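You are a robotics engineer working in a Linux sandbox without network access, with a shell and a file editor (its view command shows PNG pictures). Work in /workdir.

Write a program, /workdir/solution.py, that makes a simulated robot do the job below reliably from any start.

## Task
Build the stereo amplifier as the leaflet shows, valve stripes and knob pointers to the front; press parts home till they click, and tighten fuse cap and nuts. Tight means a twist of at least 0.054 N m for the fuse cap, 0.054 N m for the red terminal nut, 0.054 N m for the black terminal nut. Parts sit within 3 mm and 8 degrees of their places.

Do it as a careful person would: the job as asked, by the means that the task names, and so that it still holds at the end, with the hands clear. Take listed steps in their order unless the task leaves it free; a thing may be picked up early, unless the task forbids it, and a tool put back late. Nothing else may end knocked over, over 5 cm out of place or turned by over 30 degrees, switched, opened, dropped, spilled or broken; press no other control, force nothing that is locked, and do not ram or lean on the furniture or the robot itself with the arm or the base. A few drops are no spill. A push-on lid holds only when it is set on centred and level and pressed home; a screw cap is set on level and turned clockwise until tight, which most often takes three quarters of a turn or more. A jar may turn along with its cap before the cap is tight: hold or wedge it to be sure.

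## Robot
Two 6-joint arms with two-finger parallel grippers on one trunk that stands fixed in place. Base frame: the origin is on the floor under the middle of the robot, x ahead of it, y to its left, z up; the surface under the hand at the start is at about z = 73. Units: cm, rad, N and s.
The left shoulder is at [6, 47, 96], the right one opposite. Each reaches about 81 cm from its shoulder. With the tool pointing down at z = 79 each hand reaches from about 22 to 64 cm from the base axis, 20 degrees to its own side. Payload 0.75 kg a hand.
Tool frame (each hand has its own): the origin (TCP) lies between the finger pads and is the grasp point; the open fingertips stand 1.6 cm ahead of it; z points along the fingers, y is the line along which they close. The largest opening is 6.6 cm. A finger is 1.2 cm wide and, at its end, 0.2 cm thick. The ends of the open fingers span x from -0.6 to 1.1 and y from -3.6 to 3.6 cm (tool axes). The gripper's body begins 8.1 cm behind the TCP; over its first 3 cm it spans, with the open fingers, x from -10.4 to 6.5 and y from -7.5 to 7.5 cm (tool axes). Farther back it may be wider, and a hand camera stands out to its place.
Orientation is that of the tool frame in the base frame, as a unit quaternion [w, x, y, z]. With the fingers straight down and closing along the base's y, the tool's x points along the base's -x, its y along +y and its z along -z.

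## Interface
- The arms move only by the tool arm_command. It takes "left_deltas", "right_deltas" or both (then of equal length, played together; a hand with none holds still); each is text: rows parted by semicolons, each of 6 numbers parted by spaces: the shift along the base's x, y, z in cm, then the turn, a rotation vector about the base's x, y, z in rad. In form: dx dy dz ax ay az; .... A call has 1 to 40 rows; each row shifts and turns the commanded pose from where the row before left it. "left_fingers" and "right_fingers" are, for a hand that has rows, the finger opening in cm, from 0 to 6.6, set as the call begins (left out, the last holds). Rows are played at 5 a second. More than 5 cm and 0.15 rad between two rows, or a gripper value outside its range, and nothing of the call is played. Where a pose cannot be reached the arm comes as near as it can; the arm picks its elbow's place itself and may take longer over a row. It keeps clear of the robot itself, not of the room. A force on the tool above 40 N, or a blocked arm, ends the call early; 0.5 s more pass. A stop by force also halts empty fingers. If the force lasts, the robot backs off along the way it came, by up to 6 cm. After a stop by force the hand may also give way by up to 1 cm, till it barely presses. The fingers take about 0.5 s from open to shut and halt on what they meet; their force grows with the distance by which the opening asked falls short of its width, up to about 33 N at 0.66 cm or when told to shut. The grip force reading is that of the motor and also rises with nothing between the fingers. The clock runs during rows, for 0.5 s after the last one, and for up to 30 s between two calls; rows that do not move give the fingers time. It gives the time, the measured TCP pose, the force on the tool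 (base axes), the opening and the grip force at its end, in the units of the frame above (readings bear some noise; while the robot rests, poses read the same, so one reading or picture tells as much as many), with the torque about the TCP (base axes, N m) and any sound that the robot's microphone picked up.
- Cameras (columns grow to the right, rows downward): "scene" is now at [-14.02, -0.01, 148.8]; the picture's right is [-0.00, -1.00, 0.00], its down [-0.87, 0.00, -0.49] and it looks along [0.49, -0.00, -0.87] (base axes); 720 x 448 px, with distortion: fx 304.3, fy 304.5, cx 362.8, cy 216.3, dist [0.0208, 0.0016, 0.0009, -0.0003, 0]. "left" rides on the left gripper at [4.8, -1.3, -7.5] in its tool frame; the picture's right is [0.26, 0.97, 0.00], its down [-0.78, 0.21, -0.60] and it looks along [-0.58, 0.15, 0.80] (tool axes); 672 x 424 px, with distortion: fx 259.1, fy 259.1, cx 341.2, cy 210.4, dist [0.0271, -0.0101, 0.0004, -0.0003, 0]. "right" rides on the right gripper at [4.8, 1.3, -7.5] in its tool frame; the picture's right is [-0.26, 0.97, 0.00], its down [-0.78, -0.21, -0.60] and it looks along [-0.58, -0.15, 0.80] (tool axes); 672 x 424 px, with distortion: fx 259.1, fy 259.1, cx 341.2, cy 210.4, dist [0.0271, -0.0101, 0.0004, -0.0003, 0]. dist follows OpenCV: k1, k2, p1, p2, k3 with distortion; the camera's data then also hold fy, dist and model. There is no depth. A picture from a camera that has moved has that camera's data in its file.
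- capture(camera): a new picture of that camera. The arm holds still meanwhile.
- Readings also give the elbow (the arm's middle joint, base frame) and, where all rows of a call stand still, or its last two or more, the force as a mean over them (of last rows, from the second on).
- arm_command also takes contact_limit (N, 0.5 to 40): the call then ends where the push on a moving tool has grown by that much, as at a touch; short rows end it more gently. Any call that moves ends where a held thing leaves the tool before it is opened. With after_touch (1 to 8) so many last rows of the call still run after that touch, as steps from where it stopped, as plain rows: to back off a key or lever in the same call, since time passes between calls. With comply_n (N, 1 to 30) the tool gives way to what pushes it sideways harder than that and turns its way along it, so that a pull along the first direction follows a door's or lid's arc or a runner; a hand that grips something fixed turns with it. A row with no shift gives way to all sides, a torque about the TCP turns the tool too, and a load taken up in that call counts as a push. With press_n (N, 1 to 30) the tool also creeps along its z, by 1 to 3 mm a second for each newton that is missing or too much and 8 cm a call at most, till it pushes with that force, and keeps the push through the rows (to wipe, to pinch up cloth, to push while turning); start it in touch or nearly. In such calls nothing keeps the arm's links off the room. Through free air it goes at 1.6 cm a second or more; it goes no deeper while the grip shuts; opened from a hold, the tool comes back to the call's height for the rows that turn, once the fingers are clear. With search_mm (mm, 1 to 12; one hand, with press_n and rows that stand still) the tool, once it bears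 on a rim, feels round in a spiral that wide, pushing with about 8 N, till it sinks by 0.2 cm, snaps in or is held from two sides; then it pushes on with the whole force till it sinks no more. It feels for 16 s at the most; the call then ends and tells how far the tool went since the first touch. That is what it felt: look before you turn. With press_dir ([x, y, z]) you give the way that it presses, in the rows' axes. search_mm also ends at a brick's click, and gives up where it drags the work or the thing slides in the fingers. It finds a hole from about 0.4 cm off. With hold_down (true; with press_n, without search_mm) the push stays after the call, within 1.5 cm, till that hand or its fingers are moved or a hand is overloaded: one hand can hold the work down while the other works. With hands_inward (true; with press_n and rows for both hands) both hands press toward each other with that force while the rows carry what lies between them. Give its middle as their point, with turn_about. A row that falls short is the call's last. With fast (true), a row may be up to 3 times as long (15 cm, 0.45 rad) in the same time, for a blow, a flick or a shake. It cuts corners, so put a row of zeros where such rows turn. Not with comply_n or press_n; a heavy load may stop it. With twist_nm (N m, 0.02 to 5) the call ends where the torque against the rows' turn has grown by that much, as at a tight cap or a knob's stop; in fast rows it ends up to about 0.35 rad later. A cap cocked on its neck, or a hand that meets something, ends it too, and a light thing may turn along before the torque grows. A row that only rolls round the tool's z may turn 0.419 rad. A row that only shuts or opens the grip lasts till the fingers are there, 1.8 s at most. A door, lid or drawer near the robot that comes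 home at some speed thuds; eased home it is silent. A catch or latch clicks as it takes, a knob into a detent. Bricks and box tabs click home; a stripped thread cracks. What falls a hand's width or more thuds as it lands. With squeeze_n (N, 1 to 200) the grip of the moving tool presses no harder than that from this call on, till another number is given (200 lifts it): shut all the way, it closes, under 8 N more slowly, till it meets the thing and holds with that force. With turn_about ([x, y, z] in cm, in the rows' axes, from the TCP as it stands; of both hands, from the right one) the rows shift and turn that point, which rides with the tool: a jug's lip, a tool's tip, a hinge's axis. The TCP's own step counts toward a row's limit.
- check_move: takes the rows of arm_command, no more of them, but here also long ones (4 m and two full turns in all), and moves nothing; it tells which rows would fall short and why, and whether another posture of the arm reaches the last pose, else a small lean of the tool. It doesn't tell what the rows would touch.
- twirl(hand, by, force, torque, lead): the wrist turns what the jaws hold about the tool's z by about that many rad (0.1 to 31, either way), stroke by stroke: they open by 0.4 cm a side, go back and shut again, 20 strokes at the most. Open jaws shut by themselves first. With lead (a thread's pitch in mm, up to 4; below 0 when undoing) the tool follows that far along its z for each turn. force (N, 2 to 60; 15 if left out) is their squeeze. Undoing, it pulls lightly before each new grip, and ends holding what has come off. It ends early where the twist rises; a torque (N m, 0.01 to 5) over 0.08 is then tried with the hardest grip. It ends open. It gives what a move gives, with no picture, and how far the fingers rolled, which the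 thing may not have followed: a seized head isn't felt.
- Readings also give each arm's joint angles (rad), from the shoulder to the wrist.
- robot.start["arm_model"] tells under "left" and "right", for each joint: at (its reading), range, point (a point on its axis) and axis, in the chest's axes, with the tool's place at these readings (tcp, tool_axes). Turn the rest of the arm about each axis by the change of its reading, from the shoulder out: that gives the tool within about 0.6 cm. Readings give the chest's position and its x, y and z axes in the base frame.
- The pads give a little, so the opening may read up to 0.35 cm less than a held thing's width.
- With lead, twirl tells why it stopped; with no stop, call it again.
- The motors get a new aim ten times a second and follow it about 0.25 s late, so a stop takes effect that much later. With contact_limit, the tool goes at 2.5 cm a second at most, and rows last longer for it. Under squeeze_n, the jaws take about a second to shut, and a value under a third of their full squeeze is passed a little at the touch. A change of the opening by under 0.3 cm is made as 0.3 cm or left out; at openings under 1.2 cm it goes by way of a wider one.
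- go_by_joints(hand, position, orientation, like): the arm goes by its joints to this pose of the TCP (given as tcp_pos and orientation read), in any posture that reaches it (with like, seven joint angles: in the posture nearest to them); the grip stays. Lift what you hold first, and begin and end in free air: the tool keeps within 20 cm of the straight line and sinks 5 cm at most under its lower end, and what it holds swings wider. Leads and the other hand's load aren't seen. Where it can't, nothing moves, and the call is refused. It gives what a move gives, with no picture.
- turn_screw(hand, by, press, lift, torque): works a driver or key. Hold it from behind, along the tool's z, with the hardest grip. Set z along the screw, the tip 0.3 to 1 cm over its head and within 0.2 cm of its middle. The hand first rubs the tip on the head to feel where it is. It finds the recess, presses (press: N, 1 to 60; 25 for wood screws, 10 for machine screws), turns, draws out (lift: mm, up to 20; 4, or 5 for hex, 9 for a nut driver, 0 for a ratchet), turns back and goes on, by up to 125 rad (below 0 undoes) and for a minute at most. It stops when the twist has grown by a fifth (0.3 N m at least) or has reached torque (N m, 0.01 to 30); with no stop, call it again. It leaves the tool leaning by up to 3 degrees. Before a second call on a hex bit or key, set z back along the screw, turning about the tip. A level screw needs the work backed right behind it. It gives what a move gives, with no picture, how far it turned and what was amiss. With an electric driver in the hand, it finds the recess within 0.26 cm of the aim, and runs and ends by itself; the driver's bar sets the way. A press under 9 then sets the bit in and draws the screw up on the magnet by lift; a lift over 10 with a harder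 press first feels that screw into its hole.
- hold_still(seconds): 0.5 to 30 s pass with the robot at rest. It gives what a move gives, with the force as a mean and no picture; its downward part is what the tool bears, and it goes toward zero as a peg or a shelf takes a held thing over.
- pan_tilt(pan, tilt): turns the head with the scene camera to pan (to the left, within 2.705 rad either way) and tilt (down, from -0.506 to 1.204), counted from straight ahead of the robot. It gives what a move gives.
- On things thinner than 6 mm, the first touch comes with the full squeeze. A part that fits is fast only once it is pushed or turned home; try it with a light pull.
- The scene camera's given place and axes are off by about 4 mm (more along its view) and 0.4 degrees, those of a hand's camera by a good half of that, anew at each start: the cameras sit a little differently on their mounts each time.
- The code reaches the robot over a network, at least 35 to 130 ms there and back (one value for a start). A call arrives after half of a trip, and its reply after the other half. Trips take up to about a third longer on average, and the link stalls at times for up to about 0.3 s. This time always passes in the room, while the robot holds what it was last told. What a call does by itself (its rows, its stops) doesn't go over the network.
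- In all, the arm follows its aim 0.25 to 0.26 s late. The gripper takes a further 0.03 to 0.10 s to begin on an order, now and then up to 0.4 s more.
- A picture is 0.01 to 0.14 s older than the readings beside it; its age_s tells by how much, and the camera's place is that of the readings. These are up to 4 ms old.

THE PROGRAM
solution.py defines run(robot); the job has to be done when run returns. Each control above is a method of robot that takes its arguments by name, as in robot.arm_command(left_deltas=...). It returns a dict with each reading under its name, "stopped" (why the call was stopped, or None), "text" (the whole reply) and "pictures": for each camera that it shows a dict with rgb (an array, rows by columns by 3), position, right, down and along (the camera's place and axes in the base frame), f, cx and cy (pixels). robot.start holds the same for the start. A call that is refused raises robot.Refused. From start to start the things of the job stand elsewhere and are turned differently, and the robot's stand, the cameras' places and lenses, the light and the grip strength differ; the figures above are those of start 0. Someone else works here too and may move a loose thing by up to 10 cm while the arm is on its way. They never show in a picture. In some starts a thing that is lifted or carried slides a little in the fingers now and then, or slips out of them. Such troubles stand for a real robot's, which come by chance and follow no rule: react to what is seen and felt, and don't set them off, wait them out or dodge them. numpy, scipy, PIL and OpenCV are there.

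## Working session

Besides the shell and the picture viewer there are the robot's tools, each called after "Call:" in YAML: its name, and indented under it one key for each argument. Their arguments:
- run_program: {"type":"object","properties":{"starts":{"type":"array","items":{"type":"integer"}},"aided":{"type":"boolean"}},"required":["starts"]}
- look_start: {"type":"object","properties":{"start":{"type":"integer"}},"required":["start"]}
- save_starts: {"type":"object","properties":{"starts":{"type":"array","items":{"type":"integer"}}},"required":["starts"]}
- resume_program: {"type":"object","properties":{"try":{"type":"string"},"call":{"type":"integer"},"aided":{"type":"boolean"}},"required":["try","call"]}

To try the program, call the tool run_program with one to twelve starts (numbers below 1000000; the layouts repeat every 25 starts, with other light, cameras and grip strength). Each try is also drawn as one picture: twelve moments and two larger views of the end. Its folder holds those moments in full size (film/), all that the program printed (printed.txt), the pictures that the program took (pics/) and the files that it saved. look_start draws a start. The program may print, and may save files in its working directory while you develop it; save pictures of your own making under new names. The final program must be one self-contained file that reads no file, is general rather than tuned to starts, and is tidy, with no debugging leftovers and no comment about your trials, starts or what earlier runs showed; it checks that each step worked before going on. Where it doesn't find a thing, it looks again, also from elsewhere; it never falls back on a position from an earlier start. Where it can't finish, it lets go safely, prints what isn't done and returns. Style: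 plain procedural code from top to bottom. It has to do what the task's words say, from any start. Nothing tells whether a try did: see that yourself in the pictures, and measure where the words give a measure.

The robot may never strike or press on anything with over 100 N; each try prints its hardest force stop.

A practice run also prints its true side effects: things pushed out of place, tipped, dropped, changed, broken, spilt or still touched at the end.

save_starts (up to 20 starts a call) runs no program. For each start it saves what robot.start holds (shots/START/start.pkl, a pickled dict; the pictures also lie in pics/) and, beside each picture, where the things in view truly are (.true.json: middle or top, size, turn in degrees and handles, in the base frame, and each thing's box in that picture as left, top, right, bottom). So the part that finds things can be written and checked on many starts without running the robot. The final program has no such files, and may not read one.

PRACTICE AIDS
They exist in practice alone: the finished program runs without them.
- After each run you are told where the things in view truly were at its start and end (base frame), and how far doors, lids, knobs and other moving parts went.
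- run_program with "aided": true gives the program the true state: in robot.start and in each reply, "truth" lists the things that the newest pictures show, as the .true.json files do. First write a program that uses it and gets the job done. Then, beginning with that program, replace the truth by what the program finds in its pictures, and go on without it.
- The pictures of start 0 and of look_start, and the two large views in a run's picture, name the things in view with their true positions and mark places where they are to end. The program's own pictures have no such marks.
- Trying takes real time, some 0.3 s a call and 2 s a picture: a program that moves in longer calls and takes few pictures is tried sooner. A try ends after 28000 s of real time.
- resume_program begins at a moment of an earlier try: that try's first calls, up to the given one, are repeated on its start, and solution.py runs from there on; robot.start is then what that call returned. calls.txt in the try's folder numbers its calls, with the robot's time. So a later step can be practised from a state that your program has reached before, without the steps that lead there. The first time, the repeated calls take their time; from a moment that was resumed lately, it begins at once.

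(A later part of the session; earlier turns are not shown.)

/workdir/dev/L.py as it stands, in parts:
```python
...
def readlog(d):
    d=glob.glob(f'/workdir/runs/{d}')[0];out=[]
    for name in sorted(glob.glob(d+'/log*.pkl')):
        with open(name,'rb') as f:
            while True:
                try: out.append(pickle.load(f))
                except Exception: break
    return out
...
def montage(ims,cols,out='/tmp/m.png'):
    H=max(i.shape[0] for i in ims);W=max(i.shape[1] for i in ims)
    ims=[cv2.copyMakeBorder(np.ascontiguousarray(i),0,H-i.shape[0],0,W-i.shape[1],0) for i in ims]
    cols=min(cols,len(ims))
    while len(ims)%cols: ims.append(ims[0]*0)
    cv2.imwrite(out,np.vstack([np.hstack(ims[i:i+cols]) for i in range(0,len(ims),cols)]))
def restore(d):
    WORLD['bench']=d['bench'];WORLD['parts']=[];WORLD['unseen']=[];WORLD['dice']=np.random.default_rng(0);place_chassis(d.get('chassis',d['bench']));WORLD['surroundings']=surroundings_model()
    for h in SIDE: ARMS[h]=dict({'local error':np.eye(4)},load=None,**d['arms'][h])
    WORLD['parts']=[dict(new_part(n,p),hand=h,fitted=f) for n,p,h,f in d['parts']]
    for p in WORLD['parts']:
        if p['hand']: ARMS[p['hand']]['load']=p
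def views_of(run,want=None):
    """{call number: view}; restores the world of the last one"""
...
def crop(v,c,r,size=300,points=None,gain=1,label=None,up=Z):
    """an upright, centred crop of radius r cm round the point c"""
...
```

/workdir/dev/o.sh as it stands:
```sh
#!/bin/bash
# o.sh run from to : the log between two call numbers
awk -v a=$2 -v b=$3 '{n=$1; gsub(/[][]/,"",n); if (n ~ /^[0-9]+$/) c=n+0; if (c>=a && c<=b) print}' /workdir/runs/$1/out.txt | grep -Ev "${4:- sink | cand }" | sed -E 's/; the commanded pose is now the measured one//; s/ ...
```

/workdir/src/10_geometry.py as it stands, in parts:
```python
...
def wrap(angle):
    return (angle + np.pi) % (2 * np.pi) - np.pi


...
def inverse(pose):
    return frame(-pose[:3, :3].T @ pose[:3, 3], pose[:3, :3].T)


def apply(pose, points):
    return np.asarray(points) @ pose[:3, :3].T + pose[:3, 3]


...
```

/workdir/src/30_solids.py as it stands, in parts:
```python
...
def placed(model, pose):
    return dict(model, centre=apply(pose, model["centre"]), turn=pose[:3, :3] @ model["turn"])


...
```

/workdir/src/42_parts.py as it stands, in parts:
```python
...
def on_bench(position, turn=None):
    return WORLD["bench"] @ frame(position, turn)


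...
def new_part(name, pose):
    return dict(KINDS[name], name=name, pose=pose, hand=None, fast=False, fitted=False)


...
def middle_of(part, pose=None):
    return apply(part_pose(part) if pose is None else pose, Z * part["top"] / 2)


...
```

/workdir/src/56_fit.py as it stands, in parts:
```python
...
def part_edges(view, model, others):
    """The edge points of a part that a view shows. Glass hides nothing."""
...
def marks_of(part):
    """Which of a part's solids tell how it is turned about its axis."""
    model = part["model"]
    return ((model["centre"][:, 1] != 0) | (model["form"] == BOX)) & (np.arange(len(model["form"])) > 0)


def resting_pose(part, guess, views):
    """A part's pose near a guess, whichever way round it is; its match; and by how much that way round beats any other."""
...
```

Call:
resume_program:
  try: "021_start9"
  call: 1349
  aided: true

```text
start 9: the program ran to its end; ended at 2704 s after 3 calls; force stops 5, the hardest at 57 N; side effects: amp chassis is still touched; picture: runs/026_start9/film.png
truly, at the start (base frame, cm): cartridge fuse middle [55.7, -35.5, 75.6], turned -90.0 degrees; output valve middle [55.7, 39.0, 78.9], turned -115.0 degrees; rectifier valve middle [55.7, 24.0, 79.4], turned -70.0 degrees; output valve middle [55.7, 31.5, 78.9], turned -55.0 degrees; small driver valve middle [55.7, -19.0, 75.0], turned -84.0 degrees; valve shield middle [42.2, -22.5, 75.4], turned 93.0 degrees; smoothing capacitor middle [46.7, 29.0, 76.9], turned -90.0 degrees; output transformer middle [46.0, 44.7, 76.5], turned 90.0 degrees; pointer knob middle [41.1, 34.7, 75.0], turned 134.0 degrees; small driver valve middle [55.7, -29.5, 77.3], turned -120.0 degrees; valve shield middle [43.8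, -28.8, 75.4], turned 8.0 degrees; smoothing capacitor middle [46.7, 22.5, 76.9], turned -90.0 degrees; output transformer middle [30.9, -29.8, 76.6], turned 174.0 degrees; pointer knob middle [39.4, 23.7, 75.0], turned -41.0 degrees; red terminal nut middle [35.6, -14.5, 74.8], turned 123.0 degrees; black terminal nut middle [59.7, -46.7, 73.8], turned -91.0 degrees
truly, at the end (base frame, cm): output valve middle [55.7, 39.0, 78.9], turned -115.0 degrees; rectifier valve middle [55.7, 24.0, 79.4], turned -70.0 degrees; output valve middle [55.7, 31.5, 78.9], turned -55.0 degrees; small driver valve middle [45.8, 5.3, 82.3], turned -92.0 degrees; valve shield middle [42.3, -22.5, 75.4], turned 93.0 degrees; smoothing capacitor middle [55.4, 7.1, 82.1], turned 137.0 degrees; output transformer middle [55.4, 13.4, 82.5], turned 90.0 degrees; pointer knob middle [42.4, 9.8, 80.6], turned -89.0 degrees; small driver valve middle [50.8, -2.7, 80.2], turned -10.0 degrees; valve shield middle [43.8, -28.8, 75.4], turned 8.0 degrees; smoothing capacitor middle [55.4, -6.9, 82.1], turned -137.0 degrees; output transformer middle [55.4, -13.2, 82.5], turned -90.0 degrees; pointer knob middle [42.5, -9.8, 80.6], turned -88.0 degrees; red terminal nut middle [46.6, 15.0, 80.8], turned -162.0 degrees; black terminal nut middle [42.0, 15.0, 80.8], turned -93.0 degrees; fuse cap middle [42.0, 0.0, 81.6], turned -164.0 degrees
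left [('output valve', [55.7, 39.0, 78.9], -115.0, 0), ('output valve', [55.7, 31.5, 78.9], -55.0, 0)]
right [('output valve', [55.7, 39.0, 78.9], -115.0, 0), ('output valve', [55.7, 31.5, 78.9], -55.0, 0)]
scene [('output valve', [55.7, 39.0, 78.9], -115.0, 0), ('output valve', [55.7, 31.5, 78.9], -55.0, 0)]
t: 2703.9
left_tcp_pos: [25.93, 37.99, 104.97]
left_orientation: [-0.001, -0.004, 1.0, -0.002]
left_force: [-1.0, -1.3, 0.2]
left_torque: [0.04, -0.01, 0.02]
left_opening: 6.59
left_grasp_force: 0.0
left_joint angles: [0.421, -0.464, 0.0, 2.054, 0.005, 1.552, 0.426]
left_elbow: [-1.41, 50.31, 125.5]
right_tcp_pos: [49.77, -3.66, 82.97]
right_orientation: [-0.093, 0.694, 0.638, 0.319]
right_force: [-27.3, -25.6, 15.7]
right_torque: [0.23, -0.51, -0.22]
right_opening: 2.48
right_grasp_force: 0.2
right_joint angles: [0.719, 0.719, 0.0, 1.419, 0.517, 0.394, 1.957]
right_elbow: [24.21, -31.0, 114.61]
right joints allow a turn about the tool's z of: [1.047, -4.887]
chest position: [-0.07, -0.05, 95.99]
chest axes: [[1.0, 0.0, 0.0007], [0.0, 1.0, 0.0005], [-0.0007, -0.0005, 1.0]]
head pan, tilt: [0.0, 0.899]
stops so far: 5, the hardest at 57 N
```

```bash
cd /workdir; ls runs/026_start9/film runs/026_start9/pics; python3 - <<'E'
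import cv2,glob
for f in glob.glob('runs/026_start9/film/*')[-3:]+['runs/026_start9/film.png']: print(f,cv2.imread(f).shape)
E
```

```text
runs/026_start9/film:
00_0s.png
01_65s.png
02_127s.png
03_260s.png
04_410s.png
05_634s.png
06_928s.png
07_1155s.png
08_1438s.png
09_1880s.png
10_2314s.png
11_2704s.png

runs/026_start9/pics:
1419_left.json
1419_left.png
1420_right.json
1420_right.png
1421_scene.json
1421_scene.png
runs/026_start9/film/11_2704s.png (400, 640, 3)
runs/026_start9/film/03_260s.png (400, 640, 3)
runs/026_start9/film/09_1880s.png (400, 640, 3)
runs/026_start9/film.png (1000, 1280, 3)
```

```bash
cd /workdir; rm -f /tmp/m.png; python3 - <<'E'
import sys; sys.path.insert(0,'dev')
from L import *
d='runs/026_start9/'
f=cv2.imread(d+'film.png')
s=cv2.imread(d+'pics/1421_scene.png')[100:312,260:596]
montage([f[600:,:640],f[600:,640:],cv2.imread(d+'pics/1420_right.png'),cv2.resize(s,None,fx=2,fy=2,interpolation=cv2.INTER_CUBIC)],2)
E
```

```text
(no output)
```

View /tmp/m.png

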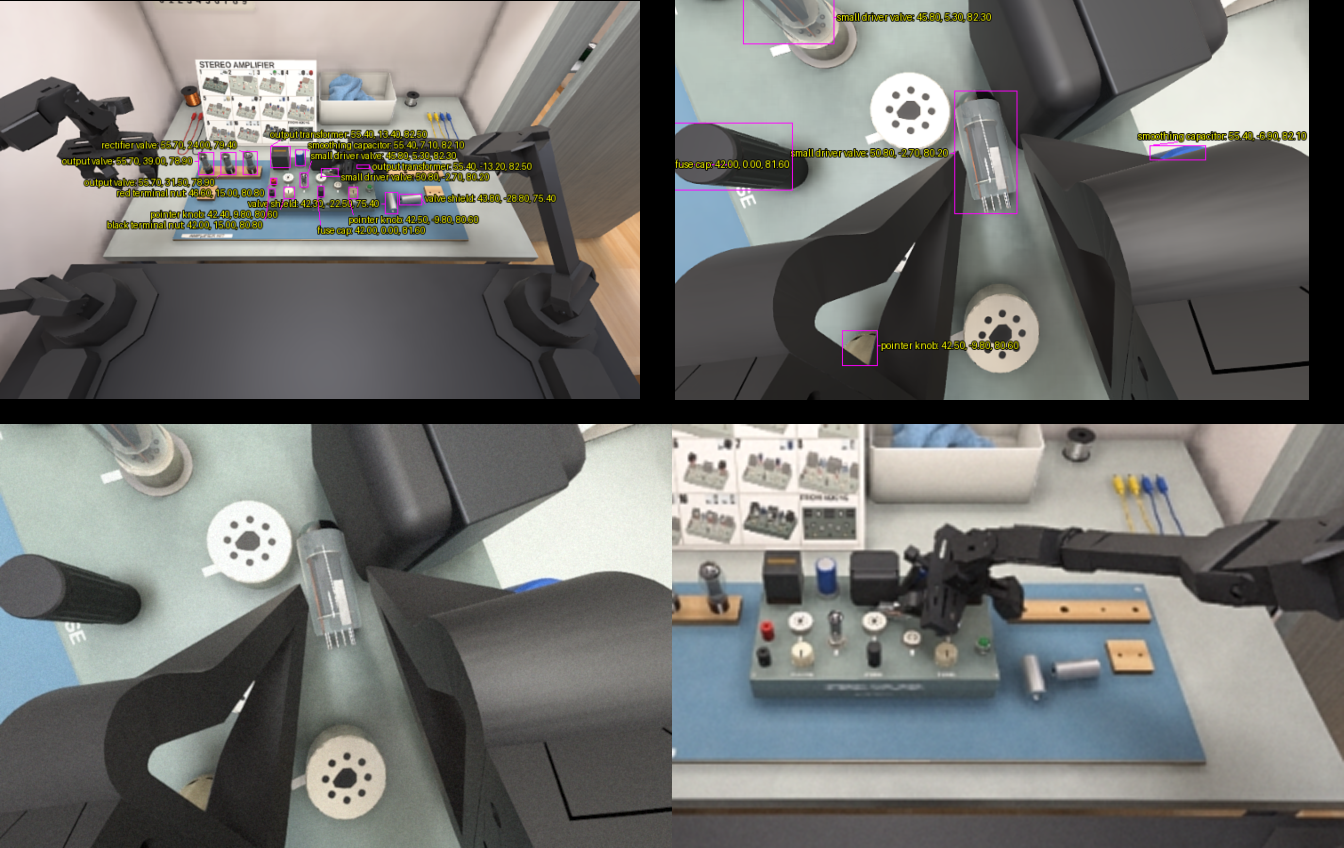

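```bash
cd /workdir; grep -E "jewel|SEARCH" runs/021_start1/out.txt | head -40 | cut -c1-140; dev/o.sh 021_start1 582 600 " cand | sink "; echo; grep -E "jewel|SEARCH" runs/021_start6/out.txt | head -14| cut -c1-140; dev/o.sh 021_start6 391 540 " cand | sink | push "; echo; dev/o.sh 021_start2 913 1200 " sink | push | held | cand [^s]| cand sm[^o]" 
```

```text
      cand pilot lamp jewel [7.0 -40.8 -3.2] t2 [0.20 0.00]
      cand pilot lamp jewel [7.1 16.2 -3.8] t0 [0.20 -1.41]
      cand pilot lamp jewel [8.2 16.6 -4.3] t90 [0.20 -1.02]
      cand pilot lamp jewel [7.4 16.2 -4.5] t180 [0.14 -1.37]
      cand pilot lamp jewel [6.1 16.1 -3.7] t0 [0.30 -1.31]
      cand pilot lamp jewel [6.1 16.6 -4.3] t90 [0.19 -0.93]
      cand pilot lamp jewel [7.2 16.2 -4.4] t180 [0.19 -1.32]
      cand pilot lamp jewel [1.5 16.1 -3.8] t1 [0.31 -1.30]
      cand pilot lamp jewel [2.6 16.6 -4.4] t90 [0.20 -0.91]
      cand pilot lamp jewel [3.1 16.2 -4.4] t180 [0.27 -1.24]
      cand pilot lamp jewel [-8.3 -10.1 -3.8] t0 [0.19 -1.42]
      cand pilot lamp jewel [-8.8 -10.7 -4.3] t90 [0.11 -1.26]
  90 SEARCH 27 views reach 100 missing ['pilot lamp jewel']
      cand pilot lamp jewel [6.9 -40.3 -3.2] t2 [0.20 0.00]
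      cand pilot lamp jewel [-7.4 -16.2 -3.8] t0 [0.10 -1.51]
      cand pilot lamp jewel [-5.6 -16.7 -4.3] t90 [0.15 -1.16]
      cand pilot lamp jewel [-6.3 -16.1 -4.4] t180 [0.02 -1.50]
      cand pilot lamp jewel [-1.2 16.2 -3.7] t0 [0.31 -1.30]
      cand pilot lamp jewel [-2.1 16.9 -4.4] t90 [0.24 -0.51]
      cand pilot lamp jewel [-1.2 16.1 -4.4] t180 [0.39 -1.22]
      cand pilot lamp jewel [-3.7 16.2 -3.7] t0 [0.34 -1.27]
      cand pilot lamp jewel [-3.8 17.0 -4.5] t90 [0.13 -0.51]
      cand pilot lamp jewel [-3.2 16.1 -4.4] t180 [0.35 -1.26]
      cand pilot lamp jewel [0.3 16.1 -3.7] t0 [0.30 -1.30]
      cand pilot lamp jewel [1.3 16.2 -4.3] t90 [0.09 -1.80]
      cand pilot lamp jewel [1.6 16.1 -4.4] t180 [0.28 -1.33]
  180 SEARCH 42 views reach 100 missing ['pilot lamp jewel']
== pilot lamp jewel -15 358 t 831.6 cpu 80
      cand pilot lamp jewel [7.3 -40.9 -3.3] t2 [0.18 0.00]
      cand pilot lamp jewel [-18.8 -42.5 -4.9] t0 [0.40 0.32]
      cand pilot lamp jewel [-18.8 -42.6 -5.4] t90 [0.52 0.60]
      cand pilot lamp jewel [-18.7 -42.5 -5.3] t175 [0.45 0.47]
      cand pilot lamp jewel [-1.8 16.6 -4.4] t90 [0.20 -0.91]
      cand pilot lamp jewel [-2.4 16.6 -4.5] t176 [0.31 -1.21]
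      cand pilot lamp jewel [-5.4 -16.1 -3.8] t0 [0.25 -1.74]
      cand pilot lamp jewel [-5.7 -16.8 -4.3] t90 [0.21 -0.61]
      cand pilot lamp jewel [-5.4 -16.1 -4.4] t180 [0.31 -1.30]
      cand pilot lamp jewel [-8.3 16.7 -4.1] t1 [0.20 -1.03]
      cand pilot lamp jewel [-7.4 17.0 -4.1] t90 [0.15 -0.67]
  432 SEARCH 35 views reach 100 missing ['pilot lamp jewel']
  582 SEARCH 34 views reach 100 missing []
  586 inspect [584, 586] [0.15 0.53] d [0.4 -0.2 1.1] [1 -4 0] [0.58 11.38] [-18.9 -42.6 -4.3] t93 
  588 inspect [584, 586, 588] [0.15 0.53 0.00] d [-0.2 0.1 -0.2] [-0 2 1] [0.58 21.35] [-18.9 -42.6 -4.3] t91 
  588 plan right pitch 60 h 0.5 w 1.78 last 6.2
  591 before [591] [0.59] d [0.8 0.4 -0.0] [-0 0 1] [0.59]
    598 hover [-1.1 0.4 1.5] [0.3 0.3 -1.0] 10 F [-12 0 12]
  599 grip [-0.02 -0.10 0.16] 1.65

      cand pilot lamp jewel [7.1 -40.4 -2.9] t3 [0.23 0.00]
      cand pilot lamp jewel [-8.0 -16.2 -3.8] t0 [0.10 -1.51]
      cand pilot lamp jewel [-8.0 -16.4 -4.3] t90 [0.10 -1.77]
      cand pilot lamp jewel [-7.8 -16.2 -4.5] t180 [0.11 -1.41]
      cand pilot lamp jewel [-1.5 -16.4 -3.9] t0 [0.15 -1.46]
      cand pilot lamp jewel [-1.7 -16.7 -4.3] t90 [0.26 -1.13]
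      cand pilot lamp jewel [-2.2 -16.3 -4.5] t180 [0.18 -1.34]
      cand pilot lamp jewel [0.7 -16.3 -3.9] t0 [0.08 -1.53]
      cand pilot lamp jewel [0.5 -16.8 -4.3] t90 [0.24 -0.67]
      cand pilot lamp jewel [1.4 -16.2 -4.5] t180 [0.14 -1.38]
      cand pilot lamp jewel [2.9 -16.5 -3.9] t0 [0.25 -1.36]
      cand pilot lamp jewel [3.3 -16.9 -4.2] t90 [0.18 -0.74]
      cand pilot lamp jewel [4.3 -16.2 -4.4] t180 [0.00 -1.52]
  88 SEARCH 28 views reach 100 missing ['pilot lamp jewel']
  391 inspect [389, 391] [0.74 0.47] d [0.6 0.5 -3.3] [4 3 136] [0.80 17.84] [-6.4 0.0 2.3] t1 TRUE [-6.4 0.0 2.4] yaw -113.0 tilt 0
  391 SEATED True [0.2 0.3 1.4] TRUE [-6.4 0.0 2.4] yaw -113.0 tilt 0
== pilot lamp jewel -15 391 t 882.9 cpu 87
  396 inspect [394, 396] [0.29 0.65] d [-0.4 0.9 0.9] [1 1 -3] [0.59 18.19] [5.3 -44.0 -4.3] t92 
  396 plan right pitch -68 h 0.5 w 1.78 last 4.6
  398 before [398] [0.45] d [0.5 0.1 -0.0] [-0 -0 1] [0.52]
    405 hover [0.2 -0.1 0.6] [-0.4 0.8 -0.3] 2 F [-8 -1 2]
  406 grip [-0.01 -0.01 0.07] 1.65
  410 held [410] [0.48] d [0.6 -0.5 -0.1] [-3 -2 -0] [0.66]
  414 held [413, 414] [0.54 0.58] d [0.1 0.1 -0.2] [2 0 -0] [0.67]
  417 held [416, 417] [0.54 0.56] d [0.0 0.1 0.2] [1 0 0] [0.66]
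    421 hover [1.0 0.7 6.3] [1.3 -0.0 0.2] 3 F [-5 -4 3]
   [426] ['heard: snap']
  429 held [428, 429] [0.62 0.55] d [0.2 -0.6 0.3] [-1 -0 0] [0.69]
  429 misfit [0.02 0.14 0.02] True True
  439 inspect [437, 439] [0.52 0.64] d [-2.0 1.4 -1.1] [-2 17 -96] [0.56 15.62] [-4.2 -15.0 1.5] t16 
  439 SEATED True [2.3 0.3 16.3] 
  439 plan right pitch -15 h 0.3 w 1.78 last 1.2
  441 before [441] [0.71] d [0.2 0.1 -0.1] [0 -0 -0] [0.67]
    446 hover [-0.2 0.8 0.4] [-0.4 0.2 -0.6] 1 F [-7 -9 0]
  447 grip [-0.07 -0.05 0.04] 1.63
   [448] ['heard: pop']
  452 held [452] [0.70] d [2.0 -1.9 -1.3] [-6 -8 0] [0.62]
  456 held [455, 456] [0.72 0.65] d [0.0 -0.6 1.3] [2 0 -0] [0.64]
  459 held [458, 459] [0.68 0.65] d [-0.2 0.1 0.1] [6 1 -0] [0.64]
    467 hover [-0.6 -0.3 6.0] [5.6 1.0 0.3] 1 F [2 4 2]
   [475] ['heard: snap']
  478 held [477, 478] [0.65 0.64] d [-0.0 -0.5 0.1] [-2 -0 -0] [0.65]
  478 misfit [0.05 0.01 0.03] True True
  488 inspect [486, 488] [0.65 0.63] d [-1.1 0.1 -0.3] [-3 9 -7] [0.66 15.94] [-4.2 -15.0 1.5] t9 
  488 SEATED True [1.0 -0.3 9.5] 
  488 plan right pitch 25 h 0.3 w 1.78 last 1.8
  490 before [490] [0.60] d [-0.3 0.0 -0.1] [-0 -0 0] [0.58]
    501 hover [-0.6 0.3 0.6] [-0.2 -0.1 -0.2] 2 F [-3 -5 1]
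  502 grip [0.03 0.03 0.07] 1.65
   [503] ['heard: pop']
  508 held [508] [0.60] d [-0.6 0.1 -2.9] [1 -4 0] [0.55]
  512 held [511, 512] [0.68 0.61] d [-0.3 1.5 4.2] [6 4 0] [0.67]
  515 held [514, 515] [0.68 0.65] d [-0.0 -0.1 -0.3] [0 0 0] [0.66]
    519 hover [1.2 0.6 7.0] [-0.2 0.7 0.2] 3 F [-7 -7 2]
   [526] ['heard: snap']
  529 held [528, 529] [0.60 0.64] d [-0.5 0.5 0.2] [4 2 0] [0.68]
  529 misfit [0.04 0.00 0.09] True True
  540 inspect [538, 540] [0.69 0.16] d [-0.3 0.0 -0.5] [-5 -7 121] [0.62 16.14] [-4.3 -14.9 1.5] t4 
  540 SEATED True [0.6 -0.5 4.2] 
== red terminal nut 15 540 t 1124.3 cpu 104

  913 inspect [911, 913] [0.67 0.56] d [-0.5 -0.1 -0.2] [-1 0 -0] [0.68 45.68] [7.0 13.3 3.9] t1 TRUE [7.0 13.3 3.3] yaw 90.0 tilt 0
  913 SEATED True [0.5 1.6 1.0] TRUE [7.0 13.3 3.3] yaw 90.0 tilt 0
== smoothing capacitor -7 913 t 1780.5 cpu 111
      cand smoothing capacitor [0.6 20.1 -3.7] t89 [0.20 0.65]
  917 inspect [915, 917] [0.53 0.58] d [-1.0 0.8 0.1] [27 178 -1] [0.32 18.71] [0.6 20.3 -3.6] t90 TRUE [0.6 20.2 -3.7] yaw 171.0 tilt 90
      cand smoothing capacitor [1.2 27.1 -3.8] t90 [0.24 0.76]
      cand smoothing capacitor [0.4 20.6 -2.4] t6 [0.09 0.34]
      cand smoothing capacitor [0.6 20.2 -3.7] t90 [0.26 0.64]
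      cand smoothing capacitor [0.4 20.7 -2.3] t176 [0.07 0.32]
      cand smoothing capacitor [1.2 27.2 -3.8] t90 [0.29 0.78]
      cand smoothing capacitor [0.1 20.0 -2.2] t0 [0.07 0.30]
      cand smoothing capacitor [0.6 20.2 -3.7] t89 [0.27 0.68]
      cand smoothing capacitor [0.2 20.0 -2.3] t179 [0.08 0.32]
  930 SEARCH 6 views reach 14 missing []
      cand smoothing capacitor [0.7 20.0 -4.0] t88 [0.31 0.77]
  934 inspect [932, 934] [0.52 0.57] d [1.6 -2.8 -4.0] [1 -0 0] [0.31 10.99] [0.8 20.0 -4.1] t88 TRUE [0.6 20.2 -3.7] yaw 171.0 tilt 90
      cand smoothing capacitor [1.1 27.3 -3.9] t93 [0.23 0.73]
      cand smoothing capacitor [0.1 20.2 -3.8] t92 [0.20 0.65]
      cand smoothing capacitor [1.1 27.3 -3.9] t94 [0.23 0.75]
      cand smoothing capacitor [0.1 20.2 -3.8] t92 [0.19 0.64]
      cand smoothing capacitor [0.4 20.6 -2.3] t5 [0.09 0.31]
      cand smoothing capacitor [0.1 20.3 -3.7] t91 [0.18 0.55]
      cand smoothing capacitor [0.1 21.1 -2.4] t177 [0.08 0.30]
      cand smoothing capacitor [0.4 24.2 -3.7] t89 [0.10 -0.39]
  947 SEARCH 6 views reach 14 missing []
      cand smoothing capacitor [0.4 19.8 -2.6] t6 [0.12 0.08]
      cand smoothing capacitor [0.6 20.2 -3.7] t88 [0.21 0.48]
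      cand smoothing capacitor [-0.6 19.8 -2.7] t178 [0.12 -0.00]
  951 inspect [949, 951] [0.40 0.55] d [-3.6 -59.2 0.5] [176 -25 -0] [0.29 4.18] [0.6 20.0 -3.7] t91 TRUE [0.6 20.2 -3.7] yaw 171.0 tilt 90
      cand smoothing capacitor [1.4 26.9 -2.4] t4 [0.09 0.44]
      cand smoothing capacitor [1.1 27.2 -3.9] t94 [0.23 0.70]
      cand smoothing capacitor [1.4 26.9 -2.5] t177 [0.07 0.42]
      cand smoothing capacitor [0.3 20.1 -4.1] t93 [0.20 0.62]
      cand smoothing capacitor [1.3 26.9 -2.4] t4 [0.09 0.44]
      cand smoothing capacitor [1.2 27.1 -3.8] t90 [0.25 0.72]
      cand smoothing capacitor [1.4 26.4 -2.2] t174 [0.09 0.45]
      cand smoothing capacitor [0.6 20.3 -3.7] t90 [0.18 0.60]
      cand smoothing capacitor [0.4 24.5 -3.8] t87 [0.12 -0.45]
  966 SEARCH 7 views reach 14 missing ['smoothing capacitor']
      cand smoothing capacitor [1.2 27.1 -3.7] t90 [0.24 0.69]
      cand smoothing capacitor [1.2 27.1 -3.7] t90 [0.23 0.69]
  970 inspect [968, 970] [0.64 0.48] d [-33.1 -47.4 -0.0] [-147 103 0] [0.43 27.19] [1.2 27.2 -3.8] t89 TRUE [1.3 27.1 -3.7] yaw -35.0 tilt 90
  970 plan left pitch -135 h 4.4 w 2.92 rest [-7.7 34.1 -3.7] 14.0
  972 before [972] [0.62] d [0.0 0.5 -0.0] [-0 0 -0] [0.46]
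    978 hover [0.1 0.1 -0.4] [0.1 -0.4 -0.1] 0 F [4 -4 -0]
  979 grip [-0.02 0.00 -0.04] 2.83
      cand smoothing capacitor [-9.2 31.5 -3.7] t89 [0.56 0.97]
  1005 inspect [1003, 1005] [0.66 0.61] d [-0.6 -0.9 -0.9] [-0 0 0] [0.56 27.43] [-9.2 31.5 -3.7] t89 TRUE [-9.1 31.5 -3.7] yaw 150.0 tilt 90
  1005 plan left pitch -45 h 3.6 w 2.92 rest [-14.2 -0.4 -5.2] 7.9
  1007 before [1007] [0.58] d [0.6 0.6 -0.0] [0 -0 -0] [0.38]
    1013 hover [-0.8 0.7 -0.3] [-0.2 -0.3 0.7] 3 F [-4 5 4]
  1014 grip [0.00 0.10 -0.04] 2.86
      cand smoothing capacitor [-14.1 -0.4 -2.3] t1 [0.74 0.86]
      cand smoothing capacitor [-15.2 0.6 -3.9] t90 [0.14 0.16]
      cand smoothing capacitor [-14.1 -0.4 -2.3] t179 [0.63 0.76]
  1046 inspect [1044, 1046] [0.61 0.62] d [0.3 -0.5 -0.4] [-1 1 180] [0.74 41.53] [-14.1 -0.4 -2.3] t1 TRUE [-14.1 -0.4 -2.3] yaw -168.0 tilt 0
  1046 plan right pitch -25 h 3.5 w 2.92 last 3.4
  1048 before [1048] [0.69] d [-0.1 -0.1 0.1] [0 0 -0] [0.83]
    1054 hover [-0.0 0.1 -0.0] [0.1 -0.1 -0.1] 3 F [2 2 3]
  1055 grip [0.01 0.00 -0.01] 2.86
    1070 hover [0.9 0.4 10.6] [-0.3 0.8 0.0] 2 F [-14 -10 -1]
   [1077] ['heard: snap']
  1080 misfit [0.06 -0.02 0.01] True True
  1092 inspect [1090, 1092] [0.73 0.66] d [0.5 0.5 -0.3] [0 -0 1] [0.81 39.32] [7.0 -7.0 2.9] t0 TRUE [7.0 -7.0 2.9] yaw 161.0 tilt 0
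  1092 SEATED True [0.1 -0.5 0.2] TRUE [7.0 -7.0 2.9] yaw 161.0 tilt 0
== smoothing capacitor 7 1092 t 2129.1 cpu 143
      cand smoothing capacitor [0.2 20.2 -4.0] t93 [0.30 0.76]
  1176 SEARCH 38 views reach 100 missing []
      cand smoothing capacitor [0.5 20.3 -3.7] t90 [0.49 0.91]
  1180 inspect [1178, 1180] [0.46 0.58] d [4.4 0.4 1.3] [3 -0 3] [0.50 16.85] [0.6 20.3 -3.7] t90 TRUE [0.6 20.2 -3.7] yaw 171.0 tilt 90
  1180 plan left pitch 53 h 3.7 w 2.92 rest [-9.2 31.6 -5.2] 9.3
  1182 before [1182] [0.52] d [0.3 -0.1 0.4] [0 -0 0] [0.54]
    1188 hover [-0.2 0.1 -0.1] [-0.1 0.7 0.1] 3 F [-6 1 3]
  1189 grip [-0.01 0.02 0.00] 2.84
```

```bash
cd /workdir; rm -f /tmp/m.png; ls runs/022_start9; grep -E " inspect " runs/022_start9/out.txt | sed -n 10,12p; grep -E " inspect " runs/022_start10/out.txt | sed -n 13,15p;  python3 - <<'E'
import sys; sys.path.insert(0,'dev')
from L import *
ims=[]
for run,k in (('022_start9',3),('022_start10',4)):
    log=readlog(run);c=[e[2] for e in log if e[1]=='close'][k]
    V=views_of(run,c['views']);part=new_part(c['name'],on_bench((7.3,-29.5,-4.04),rot(np.radians(-30)*Z)))
    for v in V.values():
        m=dict(part['model'],weight=marks_of(part)*1.0)
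        e=part_edges(v,placed(m,part['pose']),WORLD['fixtures'])
        ims.append(crop(v,middle_of(part),3.2,300,[e['point'][::2]]))
montage(ims,4)
E
```

```text
calls.txt
film.png
log.pkl
log01.pkl
log02.pkl
log03.pkl
out.txt
printed.txt
solution.py
  125 inspect [118, 120] [0.72 0.70] d [0.1 0.4 -0.0] [1 -1 -57] [0.66 14.37] [7.3 -29.5 -1.6] t0 y-147 TRUE [7.3 -29.5 -1.9] yaw -120.0 tilt 0
  125 inspect [118, 120, 123] [0.72 0.70 0.72] d [0.0 0.4 -0.1] [1 -1 -55] [0.63 19.28] [7.3 -29.5 -1.6] t0 y-145 TRUE [7.3 -29.5 -1.9] yaw -120.0 tilt 0
  125 inspect [118, 120, 123, 125] [0.72 0.70 0.72 0.73] d [0.1 0.4 -0.1] [1 -1 -30] [0.65 24.86] [7.3 -29.5 -1.6] t0 y-120 TRUE [7.3 -29.5 -1.9] yaw -120.0 tilt 0
  74 inspect [68, 70] [0.73 0.76] d [-0.1 0.3 0.1] [0 0 -36] [0.61 12.51] [7.3 -29.5 -1.6] t0 y-126 TRUE [7.3 -29.5 -1.9] yaw -120.0 tilt 0
  74 inspect [68, 70, 72] [0.73 0.76 0.71] d [-0.1 0.2 0.2] [0 0 -30] [0.61 13.97] [7.3 -29.5 -1.6] t0 y-120 TRUE [7.3 -29.5 -1.9] yaw -120.0 tilt 0
  74 inspect [68, 70, 72, 74] [0.73 0.76 0.71 0.56] d [-0.1 0.3 0.1] [0 0 -30] [0.62 10.06] [7.3 -29.5 -1.6] t0 y-120 TRUE [7.3 -29.5 -1.9] yaw -120.0 tilt 0
```

View /tmp/m.png

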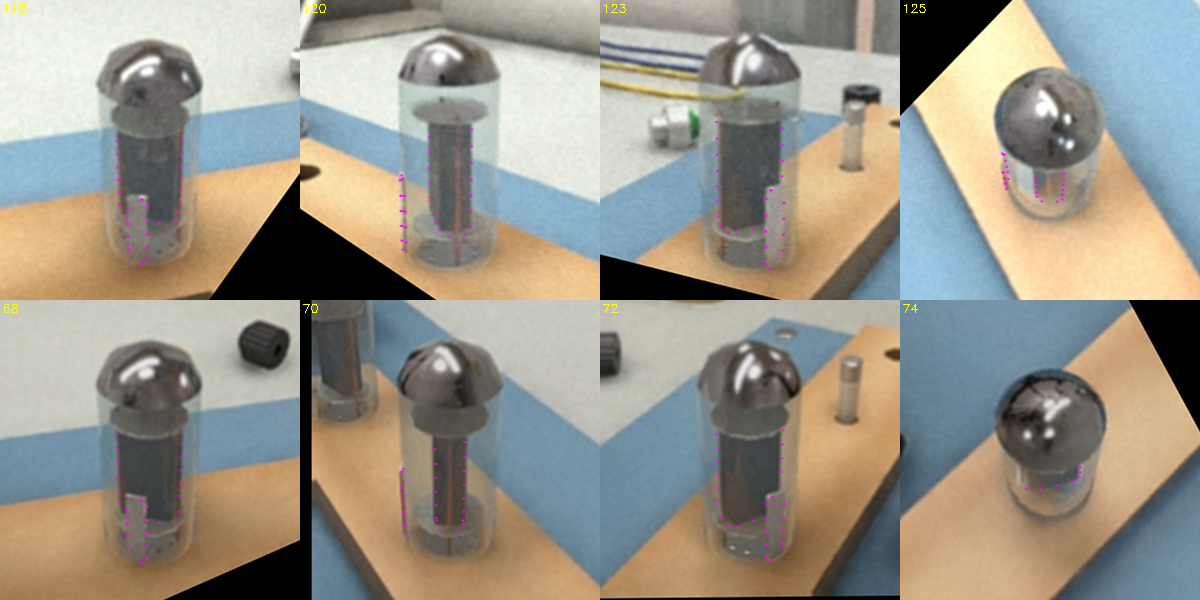

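```bash
cd /workdir; cat > dev/vy.py <<'E'
# yaw accuracy of valves in racks
import os
os.environ['OMP_NUM_THREADS']='1';os.environ['OPENBLAS_NUM_THREADS']='1'
from L import *
TRUE={39:-115,32:-55,31:-55,24:-70,-23:-75,-30:-120,-29:-120}
def yaw_of(pose): return np.degrees(wrap(np.arctan2(pose[1,0],pose[0,0])-np.pi/2))
which=sys.argv[1];variants=sys.argv[2:]
res={v:[] for v in variants};base={k:v.copy() for k,v in KINDS['small driver valve']['model'].items()}
for s in (0,6,9,1,2,7,10,11,13,15):
    run=f'022_start{s}';C=[e[2] for e in readlog(run) if e[1]=='close' and which in e[2]['name'] and e[2]['guess'][2,2]>.9]
    V=views_of(run,[n for c in C for n in c['views']])
    for c in C:
        restore(V[c['views'][0]]['state']);part=min(WORLD['parts'],key=lambda p:np.linalg.norm(p['pose'][:3,3]-c['guess'][:3,3]))
        t=TRUE[round(apply(inverse(WORLD['bench']),c['guess'][:3,3])[1])]
        for var in variants:
            if 'small' in which:
                m={k:v.copy() for k,v in base.items()};exec(var);part['model']=m
            for pair in ((0,1),(0,2),(0,1,2),(0,1,2,3)):
                pose,match,margin=resting_pose(part,c['guess'],[V[c['views'][k]] for k in pair])
                res[var].append((np.degrees(wrap(np.radians(yaw_of(pose)-t))),margin))
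for var in variants:
    r=np.array(res[var]).reshape(-1,4,2);print(var)
    for k in range(4): print('  ',' '.join('%.0f'%e for e in r[:,k,0]),'| margins',np.percentile(r[:,k,1],(0,50,100)).round())
E
cd dev; (python3 vy.py small "pass" "m['colour'][-2]=(240,240,240)" > /tmp/a.txt &  python3 vy.py small "m['colour'][-2]=(300,300,300);m['weight'][-2]=.6" "m['colour'][-2]=(240,240,240);m['weight'][-2]=1" >/tmp/b.txt; wait); cat /tmp/a.txt /tmp/b.txt
```

```text
pass
   -0 1 -1 -27 1 1 0 2 -0 1 1 -6 -2 1 2 1 1 -3 | margins [ 6. 13. 21.]
   -0 1 -1 -1 -0 0 24 0 15 -1 1 1 21 -0 28 -0 -0 -0 | margins [ 3. 11. 19.]
   0 1 -1 -25 0 1 -1 1 -1 1 0 -0 -2 1 1 1 0 -1 | margins [11. 20. 31.]
   0 1 -1 0 0 2 -0 2 -1 2 0 0 -1 1 1 1 0 -0 | margins [ 8. 21. 34.]
m['colour'][-2]=(240,240,240)
   0 1 -1 1 1 1 1 2 -0 2 1 -6 -1 1 1 2 1 -6 | margins [ 5. 15. 25.]
   -0 1 -1 -1 -0 1 0 0 0 -1 1 1 0 -0 0 -0 0 -1 | margins [ 5. 10. 20.]
   0 1 -0 -0 0 2 -1 1 -1 1 1 0 -1 1 1 2 0 -1 | margins [ 6. 19. 35.]
   0 1 -0 0 0 2 -0 2 -1 2 1 0 -1 1 0 2 1 -0 | margins [ 9. 21. 39.]
m['colour'][-2]=(300,300,300);m['weight'][-2]=.6
   -0 1 -1 0 1 0 1 1 -0 1 1 -0 -1 1 1 1 1 -1 | margins [ 1. 11. 18.]
   -0 1 -1 -1 -1 1 1 0 0 -1 1 1 -0 -0 0 -0 0 -1 | margins [ 3.  9. 12.]
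   0 1 -1 -0 -0 1 -0 1 -1 1 0 0 -2 1 0 1 0 -1 | margins [ 5. 15. 26.]
   0 1 -1 -0 -0 1 0 1 -1 1 1 0 -1 1 0 1 0 -0 | margins [ 9. 18. 30.]
m['colour'][-2]=(240,240,240);m['weight'][-2]=1
   0 1 -0 0 1 1 1 1 -0 1 1 -7 -1 1 2 2 1 -8 | margins [ 5. 15. 25.]
   -0 1 -1 -1 -1 0 1 0 0 -1 1 1 -0 -0 -0 -0 0 -1 | margins [ 5. 10. 20.]
   1 1 -0 -0 0 1 0 1 -1 1 1 0 -1 1 1 1 1 -1 | margins [ 6. 19. 35.]
   1 1 -0 -0 0 1 1 2 -1 1 1 0 -1 1 1 1 1 -1 | margins [ 9. 21. 39.]
```

```bash
cd /workdir; cat > dev/st.py <<'E'
# statistics from out.txt files: st.py 'glob'
import sys,glob,re,collections,numpy as np
S=collections.defaultdict(list);nums=lambda s:[float(x) for x in re.findall(r'-?[\d.]+|inf',s)]
for f in sorted(sum((glob.glob(f'/workdir/runs/{g}/out.txt') for g in sys.argv[1:]),[])):
    name='';push=[];snap=False
    for l in open(f):
        if l.startswith('=='): name=re.match(r'== ([a-z ]+)',l)[1].strip();push=[]
        b=re.findall(r'\[([^\]]*)\]',l)
        if ' held [' in l: S['held',name].append(nums(b[-1])[0]);push=[]
        if ' before [' in l: S['before',name].append(nums(b[-1])[0])
        if ' inspect [' in l: S['inspect',name].append(nums(b[4])[0])
        if ' push [' in l: push.append((np.hypot(*nums(b[0])[:2]),nums(b[0])[2],nums(l.split(']')[2])[0]))
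        if 'snap' in l and push: S['side before snap',name].append(max(p[0] for p in push));S['z before snap',name].append(push[-1][1]);S['F before snap',name].append(push[-1][2])
for k in sorted(S): v=np.sort(S[k]);print(k[0][:8].ljust(8),k[1][:18].ljust(18),len(v),v[:5].round(2),'med %.2f'%np.median(v),v[-3:].round(2))
E
python3 dev/st.py '021*' '020*'
```

```text
F before output transformer 12 [10. 13. 15. 15. 15.] med 16.00 [18. 21. 21.]
F before output valve       10 [13. 15. 15. 15. 16.] med 16.50 [17. 19. 19.]
F before pilot lamp jewel   9 [12. 12. 12. 12. 14.] med 14.00 [16. 18. 18.]
F before pointer knob       11 [ 6. 10. 11. 13. 15.] med 16.00 [17. 17. 20.]
F before rectifier valve    6 [13. 15. 19. 20. 20.] med 19.50 [20. 20. 20.]
F before small driver valve 14 [ 9. 11. 11. 12. 13.] med 14.00 [15. 16. 17.]
F before smoothing capacito 12 [10. 12. 12. 13. 13.] med 14.50 [18. 18. 19.]
F before valve shield       11 [ 9. 12. 12. 13. 13.] med 13.00 [15. 19. 20.]
before   black terminal nut 14 [0.45 0.49 0.54 0.54 0.56] med 0.59 [0.71 0.74 0.74]
before   cartridge fuse     10 [0.45 0.55 0.56 0.61 0.64] med 0.64 [0.71 0.73 0.75]
before   fuse cap           19 [0.03 0.54 0.6  0.61 0.65] med 0.72 [0.76 0.8  0.82]
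before   output transformer 18 [0.54 0.6  0.63 0.67 0.7 ] med 0.76 [0.83 0.83 0.86]
before   output valve       14 [0.53 0.53 0.58 0.58 0.58] med 0.59 [0.65 0.68 0.7 ]
before   pilot lamp jewel   12 [0.52 0.54 0.54 0.54 0.58] med 0.60 [0.67 0.71 0.71]
before   pointer knob       12 [0.38 0.38 0.49 0.51 0.52] med 0.53 [0.61 0.63 0.66]
before   rectifier valve    6 [0.47 0.59 0.62 0.62 0.64] med 0.62 [0.62 0.64 0.68]
before   red terminal nut   21 [0.04 0.06 0.5  0.51 0.53] med 0.64 [0.77 0.77 0.8 ]
before   small driver valve 20 [0.5  0.5  0.51 0.54 0.55] med 0.61 [0.68 0.68 0.7 ]
before   smoothing capacito 26 [0.37 0.38 0.39 0.42 0.42] med 0.68 [0.78 0.78 0.83]
before   valve shield       16 [0.63 0.63 0.64 0.66 0.66] med 0.71 [0.82 0.82 0.86]
held     black terminal nut 28 [0.37 0.39 0.45 0.46 0.46] med 0.62 [0.76 0.8  0.83]
held     cartridge fuse     38 [0.37 0.41 0.42 0.43 0.44] med 0.57 [0.63 0.67 0.67]
held     fuse cap           38 [0.46 0.54 0.54 0.55 0.58] med 0.67 [0.76 0.81 0.85]
held     output transformer 60 [0.48 0.48 0.51 0.51 0.56] med 0.64 [0.74 0.77 0.81]
held     output valve       76 [0.25 0.25 0.25 0.25 0.25] med 0.60 [0.71 0.71 0.71]
held     pilot lamp jewel   49 [0.55 0.62 0.62 0.63 0.63] med 0.67 [0.75 0.76 0.76]
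held     pointer knob       48 [0.46 0.47 0.48 0.49 0.49] med 0.55 [0.63 0.63 0.69]
held     rectifier valve    24 [0.5  0.51 0.52 0.52 0.57] med 0.60 [0.67 0.68 0.71]
held     red terminal nut   38 [0.3  0.37 0.42 0.45 0.46] med 0.64 [0.81 0.82 0.83]
held     small driver valve 76 [0.25 0.48 0.51 0.53 0.54] med 0.65 [0.78 0.78 0.8 ]
held     smoothing capacito 74 [0.39 0.51 0.53 0.53 0.54] med 0.69 [0.81 0.83 0.84]
held     valve shield       53 [0.55 0.57 0.59 0.61 0.61] med 0.75 [0.85 0.86 0.87]
inspect  black terminal nut 22 [0.52 0.56 0.56 0.57 0.58] med 0.65 [0.7  0.79 0.79]
inspect  cartridge fuse     18 [0.48 0.52 0.57 0.58 0.62] med 0.66 [0.72 0.72 0.72]
inspect  fuse cap           36 [0.06 0.54 0.6  0.61 0.63] med 0.72 [0.8  0.81 0.81]
inspect  output transformer 36 [0.53 0.6  0.62 0.62 0.62] med 0.73 [0.81 0.84 0.84]
inspect  output valve       45 [0.24 0.24 0.28 0.55 0.56] med 0.62 [0.7  0.71 0.72]
inspect  pilot lamp jewel   27 [0.56 0.56 0.58 0.58 0.58] med 0.62 [0.69 0.69 0.7 ]
inspect  pointer knob       25 [0.5  0.51 0.52 0.53 0.55] med 0.58 [0.61 0.61 0.63]
inspect  rectifier valve    23 [0.56 0.57 0.59 0.59 0.61] med 0.65 [0.71 0.71 0.71]
inspect  red terminal nut   31 [0.55 0.58 0.58 0.61 0.62] med 0.65 [0.7  0.71 0.73]
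inspect  small driver valve 64 [0.27 0.49 0.5  0.53 0.53] med 0.61 [0.71 0.72 0.75]
inspect  smoothing capacito 44 [0.29 0.31 0.32 0.43 0.48] med 0.70 [0.83 0.83 0.85]
inspect  valve shield       42 [0.63 0.64 0.66 0.67 0.67] med 0.76 [0.8  0.82 0.83]
side bef output transformer 12 [0.36 0.54 0.58 0.94 1.04] med 1.09 [1.39 1.4  1.6 ]
side bef output valve       10 [0.5  0.51 0.58 0.76 1.  ] med 1.15 [1.53 1.84 3.33]
side bef pilot lamp jewel   9 [0.22 0.54 0.54 0.6  0.71] med 0.71 [0.73 0.76 0.81]
side bef pointer knob       11 [0.22 0.36 0.4  0.72 0.76] med 0.82 [1.12 1.17 1.2 ]
side bef rectifier valve    6 [0.3  0.61 0.71 0.86 1.39] med 0.78 [0.86 1.39 2.94]
side bef small driver valve 14 [0.32 0.36 0.5  0.5  0.51] med 0.81 [2.12 2.75 3.28]
side bef smoothing capacito 12 [0.36 0.45 0.92 1.3  1.44] med 1.65 [3.23 3.49 3.62]
side bef valve shield       11 [0.1  0.41 0.94 1.02 1.08] med 1.50 [1.91 2.24 2.28]
z before output transformer 12 [1.1 1.5 2.  2.1 2.1] med 2.20 [ 2.5  2.8 10.3]
z before output valve       10 [1.7 1.7 1.7 1.9 2. ] med 2.00 [2.1 2.4 2.5]
z before pilot lamp jewel   9 [0.6 0.7 1.2 1.5 1.7] med 1.70 [1.9 2.5 3.1]
z before pointer knob       11 [1.2 1.4 1.4 1.6 1.8] med 2.00 [2.3 2.5 2.6]
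z before rectifier valve    6 [0.9 1.1 1.1 1.4 1.5] med 1.25 [1.4 1.5 1.6]
z before small driver valve 14 [-0.1  0.9  1.5  1.8  1.9] med 3.05 [4.1 4.5 5.5]
z before smoothing capacito 12 [-1.2 -0.4 -0.1  0.2  0.2] med 0.40 [0.8 0.8 1. ]
z before valve shield       11 [-7.1 -1.9  0.7  0.8  0.8] med 0.80 [1.  1.3 1.3]
```

```bash
cd /workdir; ls; wc -l src/*.py; ls runs | tail -8
```

```text
dev
mont.py
pics
runs
shots
solution.py
src
start0
tab.py
     7 src/00_head.py
   109 src/10_geometry.py
    60 src/20_camera.py
   237 src/30_solids.py
    68 src/40_bench.py
   139 src/42_parts.py
    46 src/45_gripper.py
   208 src/50_arms.py
   138 src/52_paths.py
   226 src/55_locate.py
   114 src/56_fit.py
   148 src/58_find.py
    52 src/59_survey.py
   136 src/60_plan.py
    94 src/62_inspect.py
   263 src/65_handle.py
    45 src/67_screw.py
    85 src/80_job.py
  2175 total
022_start2
022_start6
022_start7
022_start9
023_start6
024_start6
025_start1
026_start9
```

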